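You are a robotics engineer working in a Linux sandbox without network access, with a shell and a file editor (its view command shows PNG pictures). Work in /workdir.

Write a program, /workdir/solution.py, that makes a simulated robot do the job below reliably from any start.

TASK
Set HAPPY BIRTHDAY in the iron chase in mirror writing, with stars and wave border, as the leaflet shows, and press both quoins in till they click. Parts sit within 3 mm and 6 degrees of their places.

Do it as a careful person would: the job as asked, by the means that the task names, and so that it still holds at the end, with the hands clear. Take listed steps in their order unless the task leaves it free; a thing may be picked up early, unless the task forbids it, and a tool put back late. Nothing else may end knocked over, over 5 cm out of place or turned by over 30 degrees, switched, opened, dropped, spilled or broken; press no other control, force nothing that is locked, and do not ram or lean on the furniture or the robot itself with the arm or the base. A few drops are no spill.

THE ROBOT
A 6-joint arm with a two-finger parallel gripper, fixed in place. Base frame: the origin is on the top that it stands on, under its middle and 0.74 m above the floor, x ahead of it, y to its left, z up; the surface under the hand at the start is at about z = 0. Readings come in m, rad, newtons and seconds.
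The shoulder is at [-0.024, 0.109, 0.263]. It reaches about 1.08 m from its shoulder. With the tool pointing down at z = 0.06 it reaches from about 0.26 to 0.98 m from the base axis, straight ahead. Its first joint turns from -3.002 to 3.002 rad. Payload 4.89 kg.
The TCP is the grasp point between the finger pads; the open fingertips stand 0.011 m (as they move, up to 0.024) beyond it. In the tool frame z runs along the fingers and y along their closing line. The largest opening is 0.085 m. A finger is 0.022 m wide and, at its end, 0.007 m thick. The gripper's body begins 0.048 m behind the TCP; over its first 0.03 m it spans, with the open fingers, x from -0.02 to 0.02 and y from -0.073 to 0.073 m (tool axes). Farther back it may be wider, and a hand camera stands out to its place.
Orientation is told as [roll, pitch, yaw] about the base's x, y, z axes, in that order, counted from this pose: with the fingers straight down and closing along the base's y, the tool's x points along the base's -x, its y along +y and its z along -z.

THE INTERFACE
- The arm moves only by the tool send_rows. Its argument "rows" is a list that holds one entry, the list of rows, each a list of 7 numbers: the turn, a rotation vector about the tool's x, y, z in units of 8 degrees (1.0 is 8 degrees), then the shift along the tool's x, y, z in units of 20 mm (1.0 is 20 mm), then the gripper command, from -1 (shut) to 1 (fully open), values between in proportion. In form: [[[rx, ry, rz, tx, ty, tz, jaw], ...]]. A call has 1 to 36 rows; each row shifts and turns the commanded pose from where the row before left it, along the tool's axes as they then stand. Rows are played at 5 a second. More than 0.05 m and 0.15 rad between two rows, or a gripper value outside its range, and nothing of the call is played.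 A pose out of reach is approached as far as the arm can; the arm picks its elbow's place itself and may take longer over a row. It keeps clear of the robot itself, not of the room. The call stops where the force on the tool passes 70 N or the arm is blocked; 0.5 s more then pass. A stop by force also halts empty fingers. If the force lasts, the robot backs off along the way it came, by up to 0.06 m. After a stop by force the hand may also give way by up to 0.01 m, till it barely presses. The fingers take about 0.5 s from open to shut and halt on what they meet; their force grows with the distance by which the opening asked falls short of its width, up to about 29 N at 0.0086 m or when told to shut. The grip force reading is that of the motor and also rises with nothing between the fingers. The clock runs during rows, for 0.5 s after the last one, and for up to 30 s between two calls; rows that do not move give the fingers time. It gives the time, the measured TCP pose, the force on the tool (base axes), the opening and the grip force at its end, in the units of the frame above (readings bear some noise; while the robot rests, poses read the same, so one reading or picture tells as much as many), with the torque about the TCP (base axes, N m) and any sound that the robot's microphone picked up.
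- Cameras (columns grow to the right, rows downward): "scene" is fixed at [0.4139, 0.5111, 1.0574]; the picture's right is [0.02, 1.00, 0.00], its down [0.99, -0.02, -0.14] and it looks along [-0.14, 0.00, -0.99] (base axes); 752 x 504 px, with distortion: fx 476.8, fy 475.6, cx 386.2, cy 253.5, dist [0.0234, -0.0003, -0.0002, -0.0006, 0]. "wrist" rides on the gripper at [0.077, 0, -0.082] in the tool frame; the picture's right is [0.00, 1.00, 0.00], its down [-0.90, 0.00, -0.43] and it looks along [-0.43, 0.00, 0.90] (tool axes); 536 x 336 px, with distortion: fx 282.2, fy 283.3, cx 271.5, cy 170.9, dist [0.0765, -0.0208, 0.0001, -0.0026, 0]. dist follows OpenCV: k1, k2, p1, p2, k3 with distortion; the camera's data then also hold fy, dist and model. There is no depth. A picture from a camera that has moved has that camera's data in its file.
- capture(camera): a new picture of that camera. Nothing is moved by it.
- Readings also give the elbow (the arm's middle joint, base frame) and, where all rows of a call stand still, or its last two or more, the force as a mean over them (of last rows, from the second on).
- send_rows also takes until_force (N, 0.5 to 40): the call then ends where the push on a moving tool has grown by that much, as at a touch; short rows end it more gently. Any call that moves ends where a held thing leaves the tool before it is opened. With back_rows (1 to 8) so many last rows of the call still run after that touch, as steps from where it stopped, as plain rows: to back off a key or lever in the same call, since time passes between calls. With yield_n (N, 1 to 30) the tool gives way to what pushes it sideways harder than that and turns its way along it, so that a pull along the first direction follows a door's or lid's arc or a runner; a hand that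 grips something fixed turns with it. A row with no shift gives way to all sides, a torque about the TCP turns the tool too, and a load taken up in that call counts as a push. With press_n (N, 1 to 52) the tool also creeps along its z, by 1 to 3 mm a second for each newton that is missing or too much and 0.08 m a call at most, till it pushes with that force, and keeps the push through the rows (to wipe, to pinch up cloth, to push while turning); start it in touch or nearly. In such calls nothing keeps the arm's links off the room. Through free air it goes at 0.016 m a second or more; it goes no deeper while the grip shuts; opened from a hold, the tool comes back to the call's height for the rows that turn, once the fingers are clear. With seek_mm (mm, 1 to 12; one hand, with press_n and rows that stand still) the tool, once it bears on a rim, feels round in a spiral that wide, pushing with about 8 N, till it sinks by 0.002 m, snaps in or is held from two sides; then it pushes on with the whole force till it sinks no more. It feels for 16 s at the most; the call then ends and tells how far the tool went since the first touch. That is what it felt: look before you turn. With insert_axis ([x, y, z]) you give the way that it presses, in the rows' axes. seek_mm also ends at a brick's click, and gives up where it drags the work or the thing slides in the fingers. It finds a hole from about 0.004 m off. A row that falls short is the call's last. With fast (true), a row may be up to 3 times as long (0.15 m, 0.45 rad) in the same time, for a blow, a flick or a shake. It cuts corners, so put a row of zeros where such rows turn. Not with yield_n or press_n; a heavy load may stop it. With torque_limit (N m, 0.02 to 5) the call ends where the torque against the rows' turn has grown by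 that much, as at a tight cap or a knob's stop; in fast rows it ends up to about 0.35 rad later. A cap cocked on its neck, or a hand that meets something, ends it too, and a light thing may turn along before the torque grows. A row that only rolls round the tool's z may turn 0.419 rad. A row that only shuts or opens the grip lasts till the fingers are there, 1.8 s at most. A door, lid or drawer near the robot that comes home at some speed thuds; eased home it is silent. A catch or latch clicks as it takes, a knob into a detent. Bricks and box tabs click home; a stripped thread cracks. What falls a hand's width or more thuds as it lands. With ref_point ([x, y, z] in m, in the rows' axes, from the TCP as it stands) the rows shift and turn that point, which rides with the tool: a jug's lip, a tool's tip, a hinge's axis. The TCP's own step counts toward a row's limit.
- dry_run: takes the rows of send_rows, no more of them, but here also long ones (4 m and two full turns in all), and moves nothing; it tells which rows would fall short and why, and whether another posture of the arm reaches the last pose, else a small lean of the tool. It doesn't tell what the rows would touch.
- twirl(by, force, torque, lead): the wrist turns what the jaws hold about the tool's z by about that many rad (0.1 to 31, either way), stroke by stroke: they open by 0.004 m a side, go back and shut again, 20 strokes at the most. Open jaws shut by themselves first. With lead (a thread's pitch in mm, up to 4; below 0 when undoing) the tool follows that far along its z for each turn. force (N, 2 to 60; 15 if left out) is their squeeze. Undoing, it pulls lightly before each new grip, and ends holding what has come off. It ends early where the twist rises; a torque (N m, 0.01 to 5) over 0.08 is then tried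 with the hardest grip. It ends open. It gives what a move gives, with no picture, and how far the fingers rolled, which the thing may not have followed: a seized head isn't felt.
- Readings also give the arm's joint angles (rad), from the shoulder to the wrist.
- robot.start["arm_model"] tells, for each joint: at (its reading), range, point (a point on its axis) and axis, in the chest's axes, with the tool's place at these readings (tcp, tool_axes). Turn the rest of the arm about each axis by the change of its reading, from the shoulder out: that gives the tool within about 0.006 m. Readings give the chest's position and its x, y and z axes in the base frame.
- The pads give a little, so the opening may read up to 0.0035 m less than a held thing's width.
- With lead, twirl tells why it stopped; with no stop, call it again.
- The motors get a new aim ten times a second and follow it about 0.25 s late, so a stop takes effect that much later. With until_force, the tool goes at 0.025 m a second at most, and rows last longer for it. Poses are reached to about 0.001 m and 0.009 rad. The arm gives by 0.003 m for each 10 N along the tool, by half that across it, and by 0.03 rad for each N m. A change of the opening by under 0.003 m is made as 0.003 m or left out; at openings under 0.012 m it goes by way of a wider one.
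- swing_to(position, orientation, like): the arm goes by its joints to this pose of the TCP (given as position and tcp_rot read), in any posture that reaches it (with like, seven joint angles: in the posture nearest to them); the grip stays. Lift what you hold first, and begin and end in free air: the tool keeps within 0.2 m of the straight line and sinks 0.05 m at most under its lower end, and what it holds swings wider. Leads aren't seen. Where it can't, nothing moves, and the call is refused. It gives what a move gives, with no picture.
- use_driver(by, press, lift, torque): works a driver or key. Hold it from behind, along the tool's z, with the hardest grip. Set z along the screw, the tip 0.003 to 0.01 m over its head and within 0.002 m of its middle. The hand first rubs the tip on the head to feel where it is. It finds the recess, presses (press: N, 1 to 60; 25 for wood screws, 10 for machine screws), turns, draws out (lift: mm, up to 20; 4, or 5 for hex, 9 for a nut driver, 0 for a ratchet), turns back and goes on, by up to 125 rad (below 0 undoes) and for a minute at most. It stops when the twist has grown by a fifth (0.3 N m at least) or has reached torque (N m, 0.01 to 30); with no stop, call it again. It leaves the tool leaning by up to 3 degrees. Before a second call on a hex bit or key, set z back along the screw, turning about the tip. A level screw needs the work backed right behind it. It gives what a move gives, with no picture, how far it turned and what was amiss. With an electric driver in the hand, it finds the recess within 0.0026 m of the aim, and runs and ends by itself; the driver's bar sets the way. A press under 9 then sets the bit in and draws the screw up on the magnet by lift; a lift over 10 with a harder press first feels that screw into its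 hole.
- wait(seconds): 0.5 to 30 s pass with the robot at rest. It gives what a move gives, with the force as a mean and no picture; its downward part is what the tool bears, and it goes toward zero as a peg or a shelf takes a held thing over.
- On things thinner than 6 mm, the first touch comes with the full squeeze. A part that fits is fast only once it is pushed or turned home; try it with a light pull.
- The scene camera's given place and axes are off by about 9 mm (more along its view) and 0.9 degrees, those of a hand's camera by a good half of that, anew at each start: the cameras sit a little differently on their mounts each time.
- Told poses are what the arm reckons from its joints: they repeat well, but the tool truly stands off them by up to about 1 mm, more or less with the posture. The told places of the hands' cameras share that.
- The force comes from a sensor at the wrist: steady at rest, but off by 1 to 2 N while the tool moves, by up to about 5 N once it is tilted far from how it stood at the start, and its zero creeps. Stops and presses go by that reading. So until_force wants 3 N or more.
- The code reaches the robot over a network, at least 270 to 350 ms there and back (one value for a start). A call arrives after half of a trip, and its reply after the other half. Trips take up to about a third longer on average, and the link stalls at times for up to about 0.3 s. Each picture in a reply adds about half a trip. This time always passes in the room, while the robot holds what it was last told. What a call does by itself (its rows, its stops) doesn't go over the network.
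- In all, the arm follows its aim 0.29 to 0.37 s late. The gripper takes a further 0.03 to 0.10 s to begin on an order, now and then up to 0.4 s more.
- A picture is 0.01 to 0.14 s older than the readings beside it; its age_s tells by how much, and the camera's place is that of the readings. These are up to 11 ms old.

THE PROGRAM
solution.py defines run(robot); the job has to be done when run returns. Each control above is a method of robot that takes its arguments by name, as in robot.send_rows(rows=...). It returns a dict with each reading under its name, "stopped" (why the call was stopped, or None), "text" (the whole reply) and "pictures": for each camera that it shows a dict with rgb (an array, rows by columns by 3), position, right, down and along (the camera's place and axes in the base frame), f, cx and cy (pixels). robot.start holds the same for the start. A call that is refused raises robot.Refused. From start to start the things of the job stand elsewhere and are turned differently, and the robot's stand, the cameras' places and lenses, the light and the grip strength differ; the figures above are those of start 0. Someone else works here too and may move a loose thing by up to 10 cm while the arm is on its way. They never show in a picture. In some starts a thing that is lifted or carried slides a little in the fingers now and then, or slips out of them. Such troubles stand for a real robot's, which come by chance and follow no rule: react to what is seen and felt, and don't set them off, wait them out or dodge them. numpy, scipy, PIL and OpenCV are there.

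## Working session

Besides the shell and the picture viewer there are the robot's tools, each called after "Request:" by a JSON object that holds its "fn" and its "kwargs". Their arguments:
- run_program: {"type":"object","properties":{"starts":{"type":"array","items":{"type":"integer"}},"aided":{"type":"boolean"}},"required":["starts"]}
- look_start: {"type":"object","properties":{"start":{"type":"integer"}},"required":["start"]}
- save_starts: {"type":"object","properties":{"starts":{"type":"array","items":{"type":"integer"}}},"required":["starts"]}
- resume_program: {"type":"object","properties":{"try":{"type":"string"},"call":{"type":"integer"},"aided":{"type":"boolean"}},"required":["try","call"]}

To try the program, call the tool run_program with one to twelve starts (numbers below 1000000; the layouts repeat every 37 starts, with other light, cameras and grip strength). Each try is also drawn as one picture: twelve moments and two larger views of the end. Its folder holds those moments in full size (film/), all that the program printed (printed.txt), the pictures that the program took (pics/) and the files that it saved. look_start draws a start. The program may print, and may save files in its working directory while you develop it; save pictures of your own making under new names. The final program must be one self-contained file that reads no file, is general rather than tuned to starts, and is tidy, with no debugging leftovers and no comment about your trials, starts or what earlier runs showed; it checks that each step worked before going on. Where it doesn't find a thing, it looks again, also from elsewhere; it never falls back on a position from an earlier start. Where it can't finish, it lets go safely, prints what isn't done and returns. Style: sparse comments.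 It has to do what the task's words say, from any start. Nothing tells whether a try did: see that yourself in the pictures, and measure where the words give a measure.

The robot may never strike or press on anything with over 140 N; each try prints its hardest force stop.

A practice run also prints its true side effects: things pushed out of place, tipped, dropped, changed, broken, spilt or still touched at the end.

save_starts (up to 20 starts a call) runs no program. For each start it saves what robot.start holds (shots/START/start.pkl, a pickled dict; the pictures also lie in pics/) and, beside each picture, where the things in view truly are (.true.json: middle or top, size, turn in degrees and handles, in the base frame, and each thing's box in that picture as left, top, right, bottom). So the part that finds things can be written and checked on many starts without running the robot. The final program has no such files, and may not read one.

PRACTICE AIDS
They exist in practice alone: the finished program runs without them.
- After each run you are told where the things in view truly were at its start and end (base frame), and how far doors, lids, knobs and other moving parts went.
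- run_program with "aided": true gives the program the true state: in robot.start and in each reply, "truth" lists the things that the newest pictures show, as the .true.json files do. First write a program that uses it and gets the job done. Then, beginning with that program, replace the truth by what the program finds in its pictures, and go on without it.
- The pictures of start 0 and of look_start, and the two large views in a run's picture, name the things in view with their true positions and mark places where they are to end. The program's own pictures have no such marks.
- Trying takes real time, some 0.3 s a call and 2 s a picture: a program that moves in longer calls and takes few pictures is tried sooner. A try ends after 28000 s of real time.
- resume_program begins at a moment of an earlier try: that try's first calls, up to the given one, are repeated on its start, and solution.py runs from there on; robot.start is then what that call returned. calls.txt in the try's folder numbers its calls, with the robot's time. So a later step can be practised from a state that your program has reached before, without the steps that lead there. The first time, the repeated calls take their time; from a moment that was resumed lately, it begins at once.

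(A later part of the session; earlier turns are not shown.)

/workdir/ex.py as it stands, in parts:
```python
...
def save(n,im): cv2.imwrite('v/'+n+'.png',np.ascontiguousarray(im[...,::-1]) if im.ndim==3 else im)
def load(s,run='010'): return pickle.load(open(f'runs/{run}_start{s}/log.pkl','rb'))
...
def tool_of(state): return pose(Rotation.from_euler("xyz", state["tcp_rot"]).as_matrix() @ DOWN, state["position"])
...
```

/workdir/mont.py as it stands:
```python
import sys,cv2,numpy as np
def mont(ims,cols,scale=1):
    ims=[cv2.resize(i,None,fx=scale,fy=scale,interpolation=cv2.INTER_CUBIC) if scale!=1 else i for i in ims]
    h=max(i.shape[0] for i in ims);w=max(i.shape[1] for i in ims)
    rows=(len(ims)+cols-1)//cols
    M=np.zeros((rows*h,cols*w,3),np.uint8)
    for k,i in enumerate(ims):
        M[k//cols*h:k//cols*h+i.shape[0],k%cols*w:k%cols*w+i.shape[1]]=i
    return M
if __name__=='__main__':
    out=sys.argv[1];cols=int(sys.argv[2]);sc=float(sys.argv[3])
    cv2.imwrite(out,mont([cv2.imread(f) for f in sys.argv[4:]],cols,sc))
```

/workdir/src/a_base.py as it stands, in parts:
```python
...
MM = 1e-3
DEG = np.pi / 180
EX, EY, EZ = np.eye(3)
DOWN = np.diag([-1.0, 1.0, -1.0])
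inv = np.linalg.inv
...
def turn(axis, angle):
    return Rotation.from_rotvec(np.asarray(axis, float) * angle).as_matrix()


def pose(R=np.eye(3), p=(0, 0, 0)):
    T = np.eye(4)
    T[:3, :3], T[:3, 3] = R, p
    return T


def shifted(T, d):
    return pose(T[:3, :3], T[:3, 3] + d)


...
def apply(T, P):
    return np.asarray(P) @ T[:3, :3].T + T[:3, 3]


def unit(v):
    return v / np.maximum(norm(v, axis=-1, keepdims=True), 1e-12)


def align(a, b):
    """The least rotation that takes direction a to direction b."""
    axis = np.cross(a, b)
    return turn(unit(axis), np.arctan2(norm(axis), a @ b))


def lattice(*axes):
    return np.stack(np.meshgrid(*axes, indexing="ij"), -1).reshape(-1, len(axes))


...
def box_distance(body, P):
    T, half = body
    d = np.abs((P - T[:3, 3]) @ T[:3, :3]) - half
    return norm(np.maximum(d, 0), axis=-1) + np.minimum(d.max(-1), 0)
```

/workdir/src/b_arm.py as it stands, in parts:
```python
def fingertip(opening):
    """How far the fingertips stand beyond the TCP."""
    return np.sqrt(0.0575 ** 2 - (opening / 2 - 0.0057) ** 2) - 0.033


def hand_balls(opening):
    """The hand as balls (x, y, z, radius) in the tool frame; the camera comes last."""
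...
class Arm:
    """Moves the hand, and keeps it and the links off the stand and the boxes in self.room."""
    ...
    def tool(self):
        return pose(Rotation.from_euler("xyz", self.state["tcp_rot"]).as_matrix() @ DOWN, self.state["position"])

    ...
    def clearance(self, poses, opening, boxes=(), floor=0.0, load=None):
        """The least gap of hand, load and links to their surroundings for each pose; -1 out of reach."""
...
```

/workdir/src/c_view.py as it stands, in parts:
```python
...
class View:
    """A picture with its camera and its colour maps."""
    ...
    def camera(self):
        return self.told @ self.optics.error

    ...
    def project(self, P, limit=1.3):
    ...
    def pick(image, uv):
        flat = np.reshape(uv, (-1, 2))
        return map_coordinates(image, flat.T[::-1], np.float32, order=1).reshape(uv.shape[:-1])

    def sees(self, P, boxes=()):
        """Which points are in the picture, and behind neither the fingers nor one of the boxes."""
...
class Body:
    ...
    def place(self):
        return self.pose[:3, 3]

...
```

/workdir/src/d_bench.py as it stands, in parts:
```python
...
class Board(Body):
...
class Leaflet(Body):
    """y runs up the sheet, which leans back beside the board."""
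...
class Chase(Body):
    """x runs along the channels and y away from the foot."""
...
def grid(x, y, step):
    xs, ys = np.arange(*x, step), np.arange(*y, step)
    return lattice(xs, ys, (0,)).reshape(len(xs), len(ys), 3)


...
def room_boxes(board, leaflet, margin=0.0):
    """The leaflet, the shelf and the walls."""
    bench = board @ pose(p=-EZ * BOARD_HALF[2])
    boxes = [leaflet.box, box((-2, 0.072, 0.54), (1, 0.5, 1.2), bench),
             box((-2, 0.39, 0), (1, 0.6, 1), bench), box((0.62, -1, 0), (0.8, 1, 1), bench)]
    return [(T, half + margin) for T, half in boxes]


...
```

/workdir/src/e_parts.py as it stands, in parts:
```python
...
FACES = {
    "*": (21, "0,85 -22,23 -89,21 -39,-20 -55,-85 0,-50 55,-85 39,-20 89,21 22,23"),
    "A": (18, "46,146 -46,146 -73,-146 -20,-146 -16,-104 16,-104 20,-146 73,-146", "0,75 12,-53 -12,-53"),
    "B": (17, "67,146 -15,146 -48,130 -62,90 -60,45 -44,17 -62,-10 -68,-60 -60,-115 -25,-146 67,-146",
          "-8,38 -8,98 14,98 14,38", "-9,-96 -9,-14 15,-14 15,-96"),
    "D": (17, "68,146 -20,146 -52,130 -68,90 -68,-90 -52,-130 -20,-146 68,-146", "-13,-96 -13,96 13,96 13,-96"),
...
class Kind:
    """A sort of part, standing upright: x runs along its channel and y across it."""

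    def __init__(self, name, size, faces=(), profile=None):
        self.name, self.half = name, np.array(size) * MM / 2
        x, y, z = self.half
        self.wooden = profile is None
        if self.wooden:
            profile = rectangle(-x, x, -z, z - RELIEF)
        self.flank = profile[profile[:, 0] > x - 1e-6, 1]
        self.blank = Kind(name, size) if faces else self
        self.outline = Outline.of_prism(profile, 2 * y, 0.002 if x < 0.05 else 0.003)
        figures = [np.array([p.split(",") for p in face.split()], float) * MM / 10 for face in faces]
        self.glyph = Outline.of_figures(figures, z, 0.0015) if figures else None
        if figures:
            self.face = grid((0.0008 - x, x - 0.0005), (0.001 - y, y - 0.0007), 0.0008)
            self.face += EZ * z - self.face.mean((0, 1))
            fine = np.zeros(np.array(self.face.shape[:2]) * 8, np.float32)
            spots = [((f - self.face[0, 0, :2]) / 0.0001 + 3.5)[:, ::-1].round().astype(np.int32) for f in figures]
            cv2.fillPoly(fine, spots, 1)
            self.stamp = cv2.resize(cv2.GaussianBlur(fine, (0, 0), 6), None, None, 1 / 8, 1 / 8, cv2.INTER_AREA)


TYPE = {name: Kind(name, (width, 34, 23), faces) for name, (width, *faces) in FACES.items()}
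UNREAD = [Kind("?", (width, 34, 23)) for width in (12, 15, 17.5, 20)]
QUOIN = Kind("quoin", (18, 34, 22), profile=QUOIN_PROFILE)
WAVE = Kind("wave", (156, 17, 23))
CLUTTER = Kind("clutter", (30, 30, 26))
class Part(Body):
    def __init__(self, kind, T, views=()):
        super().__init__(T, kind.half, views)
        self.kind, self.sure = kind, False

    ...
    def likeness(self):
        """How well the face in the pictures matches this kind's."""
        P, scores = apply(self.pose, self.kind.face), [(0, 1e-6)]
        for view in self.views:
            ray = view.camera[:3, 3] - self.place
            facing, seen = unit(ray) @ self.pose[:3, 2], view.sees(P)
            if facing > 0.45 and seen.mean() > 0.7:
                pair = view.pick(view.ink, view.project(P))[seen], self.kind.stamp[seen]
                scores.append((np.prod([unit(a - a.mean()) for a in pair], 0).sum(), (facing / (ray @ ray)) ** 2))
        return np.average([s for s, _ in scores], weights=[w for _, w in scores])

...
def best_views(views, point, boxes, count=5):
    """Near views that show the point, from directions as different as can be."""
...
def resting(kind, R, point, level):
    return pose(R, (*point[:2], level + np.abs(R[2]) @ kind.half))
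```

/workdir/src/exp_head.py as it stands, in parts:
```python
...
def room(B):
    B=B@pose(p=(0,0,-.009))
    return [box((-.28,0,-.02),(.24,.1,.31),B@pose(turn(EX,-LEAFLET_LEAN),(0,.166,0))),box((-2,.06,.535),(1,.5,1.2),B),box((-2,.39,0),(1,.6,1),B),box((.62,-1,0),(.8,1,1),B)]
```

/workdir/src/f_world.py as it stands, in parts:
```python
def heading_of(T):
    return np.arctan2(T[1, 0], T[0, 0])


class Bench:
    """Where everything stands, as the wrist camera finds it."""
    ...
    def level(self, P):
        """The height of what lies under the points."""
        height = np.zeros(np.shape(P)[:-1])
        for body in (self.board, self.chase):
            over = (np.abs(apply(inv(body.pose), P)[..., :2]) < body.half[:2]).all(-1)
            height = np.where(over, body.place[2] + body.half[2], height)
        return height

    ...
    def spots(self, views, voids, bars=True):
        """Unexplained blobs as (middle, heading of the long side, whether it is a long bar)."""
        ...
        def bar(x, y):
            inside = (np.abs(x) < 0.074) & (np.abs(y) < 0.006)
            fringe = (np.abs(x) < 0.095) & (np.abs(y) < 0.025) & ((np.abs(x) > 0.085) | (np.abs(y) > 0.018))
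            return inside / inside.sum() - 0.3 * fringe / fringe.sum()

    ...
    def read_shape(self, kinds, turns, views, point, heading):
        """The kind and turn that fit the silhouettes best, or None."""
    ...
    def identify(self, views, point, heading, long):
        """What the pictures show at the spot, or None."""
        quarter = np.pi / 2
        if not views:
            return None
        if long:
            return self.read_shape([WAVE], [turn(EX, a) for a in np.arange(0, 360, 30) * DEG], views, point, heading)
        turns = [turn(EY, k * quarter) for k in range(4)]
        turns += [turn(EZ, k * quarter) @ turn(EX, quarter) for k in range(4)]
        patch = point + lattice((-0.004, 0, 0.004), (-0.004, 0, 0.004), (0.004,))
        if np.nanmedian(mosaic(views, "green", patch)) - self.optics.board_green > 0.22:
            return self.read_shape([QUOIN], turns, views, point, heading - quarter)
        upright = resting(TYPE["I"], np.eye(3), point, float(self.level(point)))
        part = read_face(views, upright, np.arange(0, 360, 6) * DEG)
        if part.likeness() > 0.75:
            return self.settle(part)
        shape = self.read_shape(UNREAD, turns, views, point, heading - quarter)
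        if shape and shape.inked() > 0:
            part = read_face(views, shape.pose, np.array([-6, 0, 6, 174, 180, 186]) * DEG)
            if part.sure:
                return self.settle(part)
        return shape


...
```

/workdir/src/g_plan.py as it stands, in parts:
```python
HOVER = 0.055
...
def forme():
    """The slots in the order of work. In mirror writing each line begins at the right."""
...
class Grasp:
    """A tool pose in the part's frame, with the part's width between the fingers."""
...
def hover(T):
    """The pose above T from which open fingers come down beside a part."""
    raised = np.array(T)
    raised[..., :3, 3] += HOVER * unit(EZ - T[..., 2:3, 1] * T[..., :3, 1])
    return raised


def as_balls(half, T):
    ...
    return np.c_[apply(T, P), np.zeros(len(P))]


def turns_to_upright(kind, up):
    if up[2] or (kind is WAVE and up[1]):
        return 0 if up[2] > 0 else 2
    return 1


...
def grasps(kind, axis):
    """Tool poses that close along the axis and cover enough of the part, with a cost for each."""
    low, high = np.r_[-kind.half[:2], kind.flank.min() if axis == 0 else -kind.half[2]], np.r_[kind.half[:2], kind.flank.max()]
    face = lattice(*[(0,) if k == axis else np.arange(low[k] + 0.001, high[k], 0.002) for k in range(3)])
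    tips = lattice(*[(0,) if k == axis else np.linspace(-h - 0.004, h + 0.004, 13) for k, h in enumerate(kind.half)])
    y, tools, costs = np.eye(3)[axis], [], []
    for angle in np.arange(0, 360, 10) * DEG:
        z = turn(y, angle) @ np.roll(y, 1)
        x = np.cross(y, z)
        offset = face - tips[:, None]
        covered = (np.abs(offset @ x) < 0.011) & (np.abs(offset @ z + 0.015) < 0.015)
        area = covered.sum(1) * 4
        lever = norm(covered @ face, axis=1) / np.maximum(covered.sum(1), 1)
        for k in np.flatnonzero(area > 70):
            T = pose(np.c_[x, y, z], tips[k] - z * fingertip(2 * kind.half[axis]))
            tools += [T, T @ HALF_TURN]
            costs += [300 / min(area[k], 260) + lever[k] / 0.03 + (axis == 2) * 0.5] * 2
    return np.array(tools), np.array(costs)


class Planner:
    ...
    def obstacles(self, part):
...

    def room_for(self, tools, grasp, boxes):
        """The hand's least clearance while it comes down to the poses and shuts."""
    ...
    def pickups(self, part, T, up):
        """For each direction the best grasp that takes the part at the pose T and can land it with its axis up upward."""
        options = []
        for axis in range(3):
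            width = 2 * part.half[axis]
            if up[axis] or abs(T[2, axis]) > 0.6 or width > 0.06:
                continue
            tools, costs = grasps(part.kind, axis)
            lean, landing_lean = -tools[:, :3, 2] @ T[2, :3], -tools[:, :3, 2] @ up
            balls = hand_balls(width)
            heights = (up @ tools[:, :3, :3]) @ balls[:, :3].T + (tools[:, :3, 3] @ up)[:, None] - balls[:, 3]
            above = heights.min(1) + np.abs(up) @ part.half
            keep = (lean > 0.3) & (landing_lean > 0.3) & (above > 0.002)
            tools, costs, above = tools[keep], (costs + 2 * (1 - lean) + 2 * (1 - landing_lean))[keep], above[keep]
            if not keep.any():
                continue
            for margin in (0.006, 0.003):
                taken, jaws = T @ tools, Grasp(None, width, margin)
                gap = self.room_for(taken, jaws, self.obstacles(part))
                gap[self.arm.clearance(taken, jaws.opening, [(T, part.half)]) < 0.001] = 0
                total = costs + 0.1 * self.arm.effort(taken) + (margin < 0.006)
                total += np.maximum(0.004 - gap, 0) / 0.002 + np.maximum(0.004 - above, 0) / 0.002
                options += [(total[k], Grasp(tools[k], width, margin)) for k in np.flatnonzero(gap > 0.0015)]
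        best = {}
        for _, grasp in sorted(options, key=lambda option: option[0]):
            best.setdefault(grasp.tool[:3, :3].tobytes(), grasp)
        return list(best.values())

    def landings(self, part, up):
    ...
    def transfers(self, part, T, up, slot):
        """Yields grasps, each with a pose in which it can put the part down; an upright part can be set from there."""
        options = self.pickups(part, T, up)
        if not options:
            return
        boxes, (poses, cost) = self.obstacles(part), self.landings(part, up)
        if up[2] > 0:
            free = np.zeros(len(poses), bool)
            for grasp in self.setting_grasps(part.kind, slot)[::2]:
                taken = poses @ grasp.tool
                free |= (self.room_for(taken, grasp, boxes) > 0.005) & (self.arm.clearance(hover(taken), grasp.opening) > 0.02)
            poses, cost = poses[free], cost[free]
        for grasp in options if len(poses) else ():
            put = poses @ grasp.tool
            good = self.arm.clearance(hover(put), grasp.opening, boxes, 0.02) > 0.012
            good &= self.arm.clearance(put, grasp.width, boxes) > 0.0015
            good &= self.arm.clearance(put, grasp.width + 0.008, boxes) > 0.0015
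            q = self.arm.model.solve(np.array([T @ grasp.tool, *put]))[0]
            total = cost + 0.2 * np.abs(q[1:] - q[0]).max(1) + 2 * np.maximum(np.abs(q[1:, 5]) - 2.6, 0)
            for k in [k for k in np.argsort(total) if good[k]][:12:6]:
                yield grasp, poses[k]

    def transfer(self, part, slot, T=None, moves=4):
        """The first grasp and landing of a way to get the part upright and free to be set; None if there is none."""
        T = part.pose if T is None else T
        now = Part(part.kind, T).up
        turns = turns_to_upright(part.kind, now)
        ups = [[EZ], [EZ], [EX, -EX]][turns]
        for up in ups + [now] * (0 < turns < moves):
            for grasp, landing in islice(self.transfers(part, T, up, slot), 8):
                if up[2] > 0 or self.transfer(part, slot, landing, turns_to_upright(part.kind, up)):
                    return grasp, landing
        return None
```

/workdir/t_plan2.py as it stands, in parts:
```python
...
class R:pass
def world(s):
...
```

```bash
cd /workdir; python3 - <<'E'
p='/workdir/src/g_plan.py';s=open(p).read()
s=s.replace("np.linspace(-h - 0.004, h + 0.004, 13) for k, h in enumerate(kind.half)])","np.linspace(-h - 0.002, h + 0.002, 19) for k, h in enumerate(kind.half)])")
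s=s.replace("area > 70","area > 55")
s=s.replace("""            balls = hand_balls(width)
            heights = (up @ tools[:, :3, :3]) @ balls[:, :3].T + (tools[:, :3, 3] @ up)[:, None] - balls[:, 3]
            above = heights.min(1) + np.abs(up) @ part.half
            keep = (lean > 0.3) & (landing_lean > 0.3) & (above > 0.002)
            tools, costs, above = tools[keep], (costs + 2 * (1 - lean) + 2 * (1 - landing_lean))[keep], above[keep]
            if not keep.any():
                continue
""","""            keep = (lean > 0.3) & (landing_lean > 0.3)
            tools, costs = tools[keep], (costs + 2 * (1 - lean) + 2 * (1 - landing_lean))[keep]
            above = headroom(part, tools, width, up)
            keep = (above > 0.002) & (headroom(part, tools, width, T[2, :3]) > 0.0015)
            tools, costs, above = tools[keep], costs[keep], above[keep]
            if not keep.any():
                continue
""")
s=s.replace('''def turns_to_upright(''','''def headroom(part, tools, width, up):
    """How far the hand stays above the part's lowest point when that direction of the part is up."""
    balls = hand_balls(width)
    heights = (up @ tools[:, :3, :3]) @ balls[:, :3].T + (tools[:, :3, 3] @ up)[:, None] - balls[:, 3]
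    return heights.min(1) + np.abs(up) @ part.half


def one_per_turn(poses, costs):
    """The index of the cheapest pose of each orientation, the cheapest first; infinite costs are left out."""
    best = {}
    for k in np.argsort(costs)[:np.isfinite(costs).sum()]:
        best.setdefault(poses[k][:3, :3].tobytes(), k)
    return list(best.values())


def turns_to_upright(''')
s=s.replace("""        best = {}
        for _, grasp in sorted(options, key=lambda option: option[0]):
            best.setdefault(grasp.tool[:3, :3].tobytes(), grasp)
        return list(best.values())
""","""        return [options[k][1] for k in one_per_turn([grasp.tool for _, grasp in options], [c for c, _ in options])]
""")
s=s.replace("""            for k in [k for k in np.argsort(total) if good[k]][:12:6]:
""","""            for k in one_per_turn(poses, np.where(good, total, np.inf))[::2]:
""")
s=s.replace("islice(self.transfers(part, T, up, slot), 8)","islice(self.transfers(part, T, up, slot), 10)")
open(p,'w').write(s)
E
export OMP_NUM_THREADS=1 OPENBLAS_NUM_THREADS=1; (timeout 570 python3 -u t_plan2.py 40 2 4 5 6 > o1.txt 2>&1 & timeout 570 python3 -u t_plan2.py 40 8 22 25 31 > o2.txt 2>&1; wait); cat o1.txt o2.txt | cut -c1-100
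```

```text
2 quoin up [ 0  0 -1] at [-354.  170.    7.] long 0 reach 0.4 chase 335 0.6 
2 * up [ 0  0 -1] at [-172.  139.   16.] long 116 reach 0.48 chase 172 2.6 
2 I up [ 0  0 -1] at [-188. -265.    7.] long 88 reach 0.33 chase 132 2.0 
2 D up [0 1 0] at [-277.  159.   13.] long 126 reach 0.43 chase 264 1.9 
4 D up [ 0  0 -1] at [352. 155.   7.] long 0 reach 1.01 chase 289 1.5 
5 * up [ 0  0 -1] at [392. 165.   7.] long 0 reach 1.01 chase 412 1.9 
6 quoin up [ 0  0 -1] at [-234.  167.    7.] long 90 reach 0.53 chase 208 2.3 
6 quoin up [ 0  0 -1] at [-300.   -6.   16.] long 118 reach 0.36 chase 196 3.8 
6 wave up [0 0 1] at [-82. 156.   7.] long 0 reach 0.63 chase 152 0.6 
9 of 160 [2.249 3.457 8.673]
8 wave up [ 0  0 -1] at [-127.  153.    7.] long 0 reach 0.59 chase 108 1.6 
22 wave up [0 0 1] at [-18. 157.   7.] long 0 reach 0.68 chase 108 0.6 
22 quoin up [-1  0  0] at [-317.  165.    4.] long 0 reach 0.48 chase 246 0.8 
22 quoin up [ 0  0 -1] at [-397.  163.    6.] long 90 reach 0.44 chase 318 1.5 
22 wave up [ 0  0 -1] at [-252.  163.    7.] long 0 reach 0.52 chase 189 1.3 
31 wave up [0 0 1] at [340.  31.  16.] long 106 reach 0.94 chase 278 0.1 
6 of 160 [ 2.206  4.662 12.562]
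```

```bash
cd /workdir; cat >> src/g_plan.py <<'E'

    def pushers(self, part, way, reach):
        """Tool poses in which the shut fingertips stand a little behind the part, the most upright first."""
        side, bottom = np.cross(EZ, way), part.place[2] - np.abs(part.pose[2, :3]) @ part.half
        heading = turn(EZ, np.arctan2(way[1], way[0])) @ DOWN
        leans = sorted(lattice((0, -15, 15, -30, 30), (0, -15, 15, -30, 30)) * DEG, key=norm)
        turns = np.array([turn(way, a) @ turn(side, b) @ turn(EZ, k * np.pi / 2) @ heading for a, b in leans for k in range(4)])
        tips = lattice((-0.011, 0.011), (-0.007, 0.007), (fingertip(0),)) @ turns.transpose(0, 2, 1)
        places = (part.place - way * (reach + 0.008)) * (1, 1, 0) - (tips.mean(1) @ side)[:, None] * side
        places -= (tips @ way).max(1)[:, None] * way + tips[..., 2].min(1)[:, None] * EZ
        heights = [h for h in bottom + np.array([0.004, 0.008, 0.012]) if h < 2 * part.place[2] - bottom - 0.004]
        return np.array([pose(R, p + EZ * h) for R, p in zip(turns, places) for h in heights])

    def shove(self, part, slot):
        """The ends of a push that brings the part to where it can be taken, and its pose then; or None."""
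        T, boxes = part.pose, self.obstacles(part)
        body = as_balls(part.half - 0.002, T)[:, :3]
        ways = [(unit(T[:3, k] * (s, s, 0)), part.half[k]) for k in range(3) for s in (1, -1) if abs(T[2, k]) < 0.6]
        for length in (0.03, 0.05, 0.08, 0.12, 0.16, 0.21, 0.26, 0.31, 0.37):
            for way, reach in ways:
                track = np.linspace(0, length, int(length / 0.01) + 1)[:, None] * way
                if min(box_distance(other, body + track[:, None]).min() for other in boxes + self.arm.room + self.arm.STAND) < -0.001:
                    continue
                if np.ptp(self.bench.level(part.place + track)) > 0:
                    continue
                tools = self.pushers(part, way, reach)
                tools = tools[self.room_for(tools, Grasp(None, 0, 0), [part.box, *boxes]) > 0.002]
                for d in track + way * 0.008:
                    if len(tools):
                        tools = tools[self.arm.clearance([shifted(tool, d) for tool in tools], 0, boxes) > 0.002]
                if len(tools) and self.transfer(part, slot, shifted(T, way * (length - 0.015))):
                    return tools[0], shifted(tools[0], way * (length + 0.008)), shifted(T, way * length)
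        return None
E
cat > t6.py <<'E'
exec(open('/workdir/t_plan2.py').read().split("if __name__")[0])
def case(s,kind,R,x,y,long):
    arm,b,pl=world(s);p=apply(b.board.pose,(x,y,0));ax=R[:,int(kind is not WAVE)]
    T=resting(kind,turn(EZ,heading_of(b.board.pose)+long*DEG-np.arctan2(ax[1],ax[0]))@R,p,float(b.level(p)));part=Part(kind,T);b.loose.append(part)
    sl=[x for x in forme() if x.kind is kind][0];t0=time.time()
    print(s,kind.name,part.up,[len(pl.pickups(part,T,u)) for u in(EX,-EX,EZ,part.up)],[len(list(islice(pl.transfers(part,T,u,sl),10))) for u in(EX,-EX,part.up)],'vertical gap',arm.clearance([pose(turn(EZ,a)@DOWN,p+EZ*.05) for a in(0,1.5,3,4.5)],.04).round(3))
    r=pl.shove(part,sl);B=inv(b.board.pose)
    print('   ',r and ((B@r[0])[:3,3],(B@r[0])[:3,2],(B@r[2])[:3,3]),round(time.time()-t0))
U=turn(EY,np.pi)
case(2,TYPE['*'],U,-.172,.139,116);case(2,TYPE['I'],U,-.188,-.265,88);case(6,QUOIN,U,-.3,-.006,118);case(2,QUOIN,U,-.354,.17,0);case(22,QUOIN,turn(EY,np.pi/2),-.317,.165,0)
case(6,WAVE,turn(EX,-np.pi/2),-.185,.1615,0);case(25,WAVE,turn(EX,-np.pi/2),.016,.166,.5);case(6,WAVE,np.eye(3),-.082,.156,0);case(4,TYPE['D'],U,.352,.155,0)
E
python3 t6.py
```

```text
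2 * [-0.  0. -1.] [0, 0, 0, 8] [0, 0, 0] vertical gap [-0.032 -0.032 -0.032 -0.032]
    None 7
2 I [-0.  0. -1.] [0, 0, 0, 7] [0, 0, 0] vertical gap [-0.063 -0.063 -0.063 -0.063]
    (array([-0.209, -0.252,  0.026]), array([-0.017, -0.5  , -0.866]), array([-0.158, -0.266,  0.007])) 11
6 quoin [-0.  0. -1.] [0, 1, 0, 25] [0, 6, 0] vertical gap [0.032 0.032 0.032 0.032]
    (array([-0.279,  0.005,  0.033]), array([-0., -0., -1.]), array([-0.344, -0.029,  0.016])) 33
2 quoin [-0.  0. -1.] [0, 0, 0, 0] [0, 0, 0] vertical gap [-0.014 -0.014 -0.014 -0.014]
    None 2
22 quoin [-1.  0.  0.] [0, 0, 0, 0] [0, 0, 0] vertical gap [0.004 0.004 0.004 0.004]
    (array([-0.346,  0.159,  0.031]), array([-0.259,  0.25 , -0.933]), array([-0.287,  0.165,  0.004])) 6
6 wave [ 0. -1.  0.] [0, 0, 0, 0] [0, 0, 0] vertical gap [-0.012 -0.012 -0.014 -0.012]
    (array([-0.088,  0.149,  0.032]), array([-0.   ,  0.5  , -0.866]), array([-0.345,  0.162,  0.004])) 13
25 wave [ 0. -1.  0.] [0, 0, 0, 0] [0, 0, 0] vertical gap [-0.001 -0.001  0.001 -1.   ]
    (array([0.109, 0.167, 0.032]), array([-0.,  0., -1.]), array([-0.144,  0.165,  0.004])) 25
6 wave [0. 0. 1.] [0, 0, 0, 0] [0, 0, 0] vertical gap [-0.019 -0.019 -0.019 -0.019]
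    (array([-0.179,  0.144,  0.028]), array([-0.   ,  0.5  , -0.866]), array([0.038, 0.156, 0.007])) 8
4 D [-0.  0. -1.] [0, 0, 0, 6] [0, 0, 0] vertical gap [-1. -1. -1. -1.]
    (array([0.374, 0.15 , 0.035]), array([ 0.5  ,  0.224, -0.837]), array([0.322, 0.155, 0.007])) 9
```

```bash
cd /workdir; python3 - <<'E'
p='/workdir/src/a_base.py';s=open(p).read()
s=s.replace("    axis = np.cross(a, b)\n","    axis = np.cross(a + 1e-9 * EX, b)\n");open(p,'w').write(s)
p='/workdir/src/g_plan.py';s=open(p).read()
s=s.replace('''    """The pose above T from which open fingers come down beside a part."""
    raised = np.array(T)
    raised[..., :3, 3] += HOVER * unit(EZ - T[..., 2:3, 1] * T[..., :3, 1])
''','''    """The pose from which open fingers come beside a part: from above, or from behind if it is a tall one."""
    raised = np.array(T)
    raised[..., :3, 3] += HOVER * np.where(T[..., 2:3, 3] > 0.055, -T[..., :3, 2], unit(EZ - T[..., 2:3, 1] * T[..., :3, 1]))
''')
s=s.replace("np.flatnonzero(area > 55)","np.flatnonzero((area > 55) & (lever < 0.036))")
s=s.replace("""                gap[self.arm.clearance(taken, jaws.opening, [(T, part.half)]) < 0.001] = 0
""","""                gap[self.arm.clearance(taken, jaws.opening, [(T, part.half)]) < 0.001] = 0
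                gap[self.arm.clearance(hover(taken), jaws.opening, [(T, part.half)]) < 0.008] = 0
""")
s=s.replace("""[::2]:
                yield grasp, poses[k]
""","""[::2]:
                if self.arm.clearance([hover(put[k])], grasp.opening, [(poses[k], part.half)]) > 0.009:
                    yield grasp, poses[k]
""")
open(p,'w').write(s)
E
python3 t6.py
cat > t7.py <<'E'
exec(open('/workdir/ex.py').read())
C=pickle.load(open('cal_b.pkl','rb'));ims=[]
class R:pass
for s in (2,4,8,22):
    st,B0,log=load(s);r=R();r.start=st;arm=Arm(r);b=Bench(arm);o=b.optics;B,ch,o.error,o.bench,o.board,o.board_green=C[s]
    V=[View(p,o,(tool_of(a),a['opening'])) for t,a,p,_ in log if t in('survey','cal')]
    b.board=Board(B);b.chase=Chase(ch,[]);arm.room=room_boxes(B,Leaflet(B))
    sp=b.spots(V,[])[0];w=b.identify(best_views(V,sp[0],[]),*sp);print(w.up,w.edges)
    P=apply(w.pose,grid((-.085,.085),(-.011,.011),.0002)+EZ*.0115)
    v=max(w.views,key=lambda v:v.sees(P).mean()+unit(v.camera[:3,3]-w.place)[2]*.3)
    im=np.stack([v.pick(v.rgb[...,c].astype(np.float32),v.project(P)) for c in range(3)],-1).transpose(1,0,2)[::-1];im=np.clip(255*(im/255.)**.6,0,255).astype(np.uint8).copy();im[::3,425]=255;im[55,::5]=255;ims.append(im)
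    ink=np.clip(v.pick(v.ink,v.project(P))+.8,0,9)[40:-40,15:-15];y=(ink*np.arange(-40,40)).sum(1)/ink.sum(1)*.2;x=(np.arange(len(y))-len(y)/2)*.2
    best=min((np.linalg.lstsq(np.c_[np.sin(2*np.pi*x/L),np.cos(2*np.pi*x/L),x*0+1],y,rcond=None)[1][0],L) for L in np.arange(15,40,.1));L=best[1]
    print(L,np.linalg.lstsq(np.c_[np.sin(2*np.pi*x/L),np.cos(2*np.pi*x/L),x*0+1],y,rcond=None)[0])
save('a',np.vstack(ims))
E
python3 t7.py
```

```text
2 * [-0.  0. -1.] [0, 0, 0, 8] [0, 0, 10] vertical gap [-0.032 -0.032 -0.032 -0.032]
    None 7
2 I [-0.  0. -1.] [0, 0, 0, 7] [0, 0, 10] vertical gap [-0.063 -0.063 -0.063 -0.063]
    (array([-0.167, -0.254,  0.026]), array([-0.017, -0.5  , -0.866]), array([-0.218, -0.264,  0.007])) 10
6 quoin [-0.  0. -1.] [0, 1, 0, 25] [0, 6, 10] vertical gap [0.032 0.032 0.032 0.032]
    (array([-0.279,  0.005,  0.033]), array([-0., -0., -1.]), array([-0.326, -0.02 ,  0.016])) 11
2 quoin [-0.  0. -1.] [0, 0, 0, 0] [0, 0, 0] vertical gap [-0.014 -0.014 -0.014 -0.014]
    None 2
22 quoin [-1.  0.  0.] [0, 0, 0, 0] [0, 0, 0] vertical gap [0.004 0.004 0.004 0.004]
    (array([-0.346,  0.159,  0.031]), array([-0.259,  0.25 , -0.933]), array([-0.287,  0.165,  0.004])) 6
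6 wave [ 0. -1.  0.] [0, 0, 0, 0] [0, 0, 0] vertical gap [-0.012 -0.012 -0.014 -0.012]
    (array([-0.086,  0.15 ,  0.027]), array([-0.259,  0.483, -0.837]), array([-0.395,  0.162,  0.004])) 9
25 wave [ 0. -1.  0.] [0, 0, 0, 0] [0, 0, 0] vertical gap [-0.001 -0.001  0.001 -1.   ]
    (array([0.109, 0.167, 0.032]), array([-0.,  0., -1.]), array([-0.194,  0.164,  0.004])) 15
6 wave [0. 0. 1.] [0, 0, 0, 0] [0, 0, 0] vertical gap [-0.019 -0.019 -0.019 -0.019]
    (array([-0.179,  0.144,  0.028]), array([-0.   ,  0.5  , -0.866]), array([0.128, 0.156, 0.007])) 7
4 D [-0.  0. -1.] [0, 0, 0, 6] [0, 0, 10] vertical gap [-1. -1. -1. -1.]
    (array([0.34 , 0.127, 0.032]), array([ 0.5  ,  0.   , -0.866]), array([0.352, 0.185, 0.007])) 7
[-0. -0.  1.] 0.49086924101909973
15.0 [nan nan nan]
[-0.  0.  1.] 0.6983880748984258
15.0 [nan nan nan]
[-0.  0.  1.] 0.6325962350776155
15.0 [nan nan nan]
[ 0. -0.  1.] 0.686135341233361
15.0 [nan nan nan]/workdir/t7.py:12: RuntimeWarning: invalid value encountered in divide
  ink=np.clip(v.pick(v.ink,v.project(P))+.8,0,9)[40:-40,15:-15];y=(ink*np.arange(-40,40)).sum(1)/ink.sum(1)*.2;x=(np.arange(len(y))-len(y)/2)*.2
```

View /workdir/v/a.png

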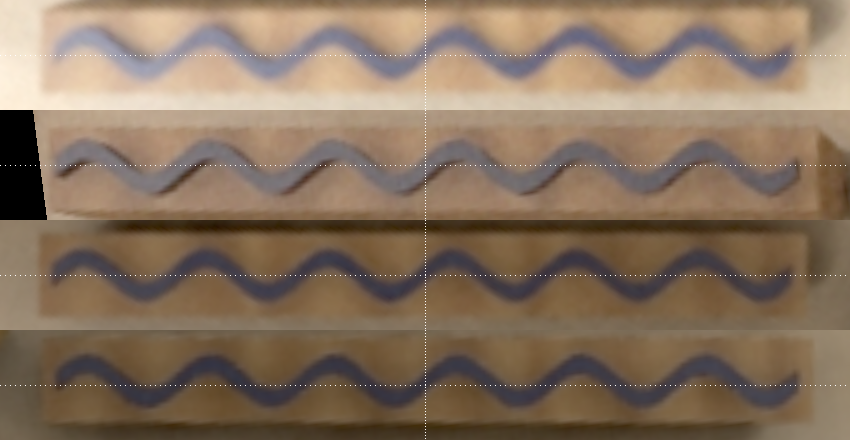

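```bash
cd /workdir; python3 - <<'E'
p='/workdir/src/e_parts.py';s=open(p).read()
s=s.replace("def __init__(self, name, size, faces=(), profile=None):","def __init__(self, name, size, figures=(), profile=None):")
s=s.replace("self.blank = Kind(name, size) if faces else self","self.blank = Kind(name, size) if figures else self")
s=s.replace("""        figures = [np.array([p.split(",") for p in face.split()], float) * MM / 10 for face in faces]
""","")
s=s.replace("""TYPE = {name: Kind(name, (width, 34, 23), faces) for name, (width, *faces) in FACES.items()}
""","""def parse_figure(text):
    return np.array([point.split(",") for point in text.split()], float) * MM / 10


def wave_figure():
    x = np.linspace(-74, 74, 73)
    lower = np.c_[x, 3.5 * np.sin(x * np.pi * 6 / 74) - 2.1] * MM
    return np.vstack([lower, -lower])


TYPE = {name: Kind(name, (width, 34, 23), [*map(parse_figure, faces)]) for name, (width, *faces) in FACES.items()}
""")
s=s.replace('WAVE = Kind("wave", (156, 17, 23))','WAVE = Kind("wave", (156, 17, 23), [wave_figure()])')
s=s.replace("if facing > 0.45 and seen.mean() > 0.7:","if facing > 0.45 and seen.sum() > 0.7 * min(seen.size, 1200):")
open(p,'w').write(s)
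p='/workdir/src/f_world.py';s=open(p).read()
s=s.replace("""            return self.read_shape([WAVE], [turn(EX, a) for a in np.arange(0, 360, 30) * DEG], views, point, heading)
""","""            bar = self.read_shape([WAVE.blank], [turn(EX, a) for a in np.arange(0, 360, 30) * DEG], views, point, heading)
            if bar:
                bar.kind = WAVE
                bar.fit((4, 3, 2, 2))
            return bar
""")
open(p,'w').write(s)
E
sed -i 's/^    ink=np.clip.*$/    print(w.likeness());ims[-1]=overlay(v,w,(220,110),2)/; /best=min/d; /print(L,np/d' t7.py; sed -i "s/save('a',np.vstack(ims))/save('a',np.vstack([np.hstack(ims[:2]),np.hstack(ims[2:])]))/" t7.py; python3 t7.py
cat > t8.py <<'E'
exec(open('/workdir/t_plan2.py').read().split("if __name__")[0])
for s in(6,25,2):
  arm,b,pl=world(s);room=arm.room;print(s,apply(inv(b.board.pose),arm.model.origin))
  for x in np.arange(-.42,.4,.06):
    p=apply(b.board.pose,(x,.162,.028));T=np.array([pose(b.board.pose[:3,:3]@turn(EZ,a)@DOWN,p) for a in(0,np.pi)]);o=[]
    for k in(0,1):arm.room=room[k:k+1];o.append(arm.clearance(T,.03,floor=-1).max())
    print(round(x,2),(np.array(o)*1e3).round(),end='; ')
  print()
E
python3 t8.py
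```

```text
[-0.  0.  1.] 0.5790932308080923
0.8702861910284677
[-0.  0.  1.] 0.7408707170362389
0.9439120409907056
[0. 0. 1.] 0.7041118092793344
0.9460576705690784
[ 0. -0.  1.] 0.7560658425917083
0.964325750041053
6 [-0.56  -0.251  0.259]
-0.42 [137.   4.]; -0.36 [141.  -5.]; -0.3 [108. -12.]; -0.24 [ 20. -17.]; -0.18 [ -8. -22.]; -0.12 [ -8. -25.]; -0.06 [ -8. -28.]; 0.0 [ -8. -31.]; 0.06 [ -8. -31.]; 0.12 [ -8. -10.]; 0.18 [-8. 32.]; 0.24 [  2. 158.]; 0.3 [-1000. -1000.]; 0.36 [-1000. -1000.]; 
25 [-0.518 -0.353  0.259]
-0.42 [127.  79.]; -0.36 [133.  69.]; -0.3 [117.  61.]; -0.24 [40. 53.]; -0.18 [-6. 47.]; -0.12 [-6. 42.]; -0.06 [-5. 37.]; 0.0 [-5. 33.]; 0.06 [-4. 35.]; 0.12 [-4. 49.]; 0.18 [ -3. 153.]; 0.24 [ -3. 154.]; 0.3 [-1000. -1000.]; 0.36 [-1000. -1000.]; 
2 [-0.51  -0.201  0.259]
-0.42 [130. -24.]; -0.36 [112. -34.]; -0.3 [ 58. -41.]; -0.24 [ -2. -46.]; -0.18 [ -4. -51.]; -0.12 [ -5. -54.]; -0.06 [ -6. -57.]; 0.0 [ -6. -59.]; 0.06 [ -7. -61.]; 0.12 [ -8. -62.]; 0.18 [ -8. -31.]; 0.24 [28. 13.]; 0.3 [115. 159.]; 0.36 [-1000. -1000.]; 
```

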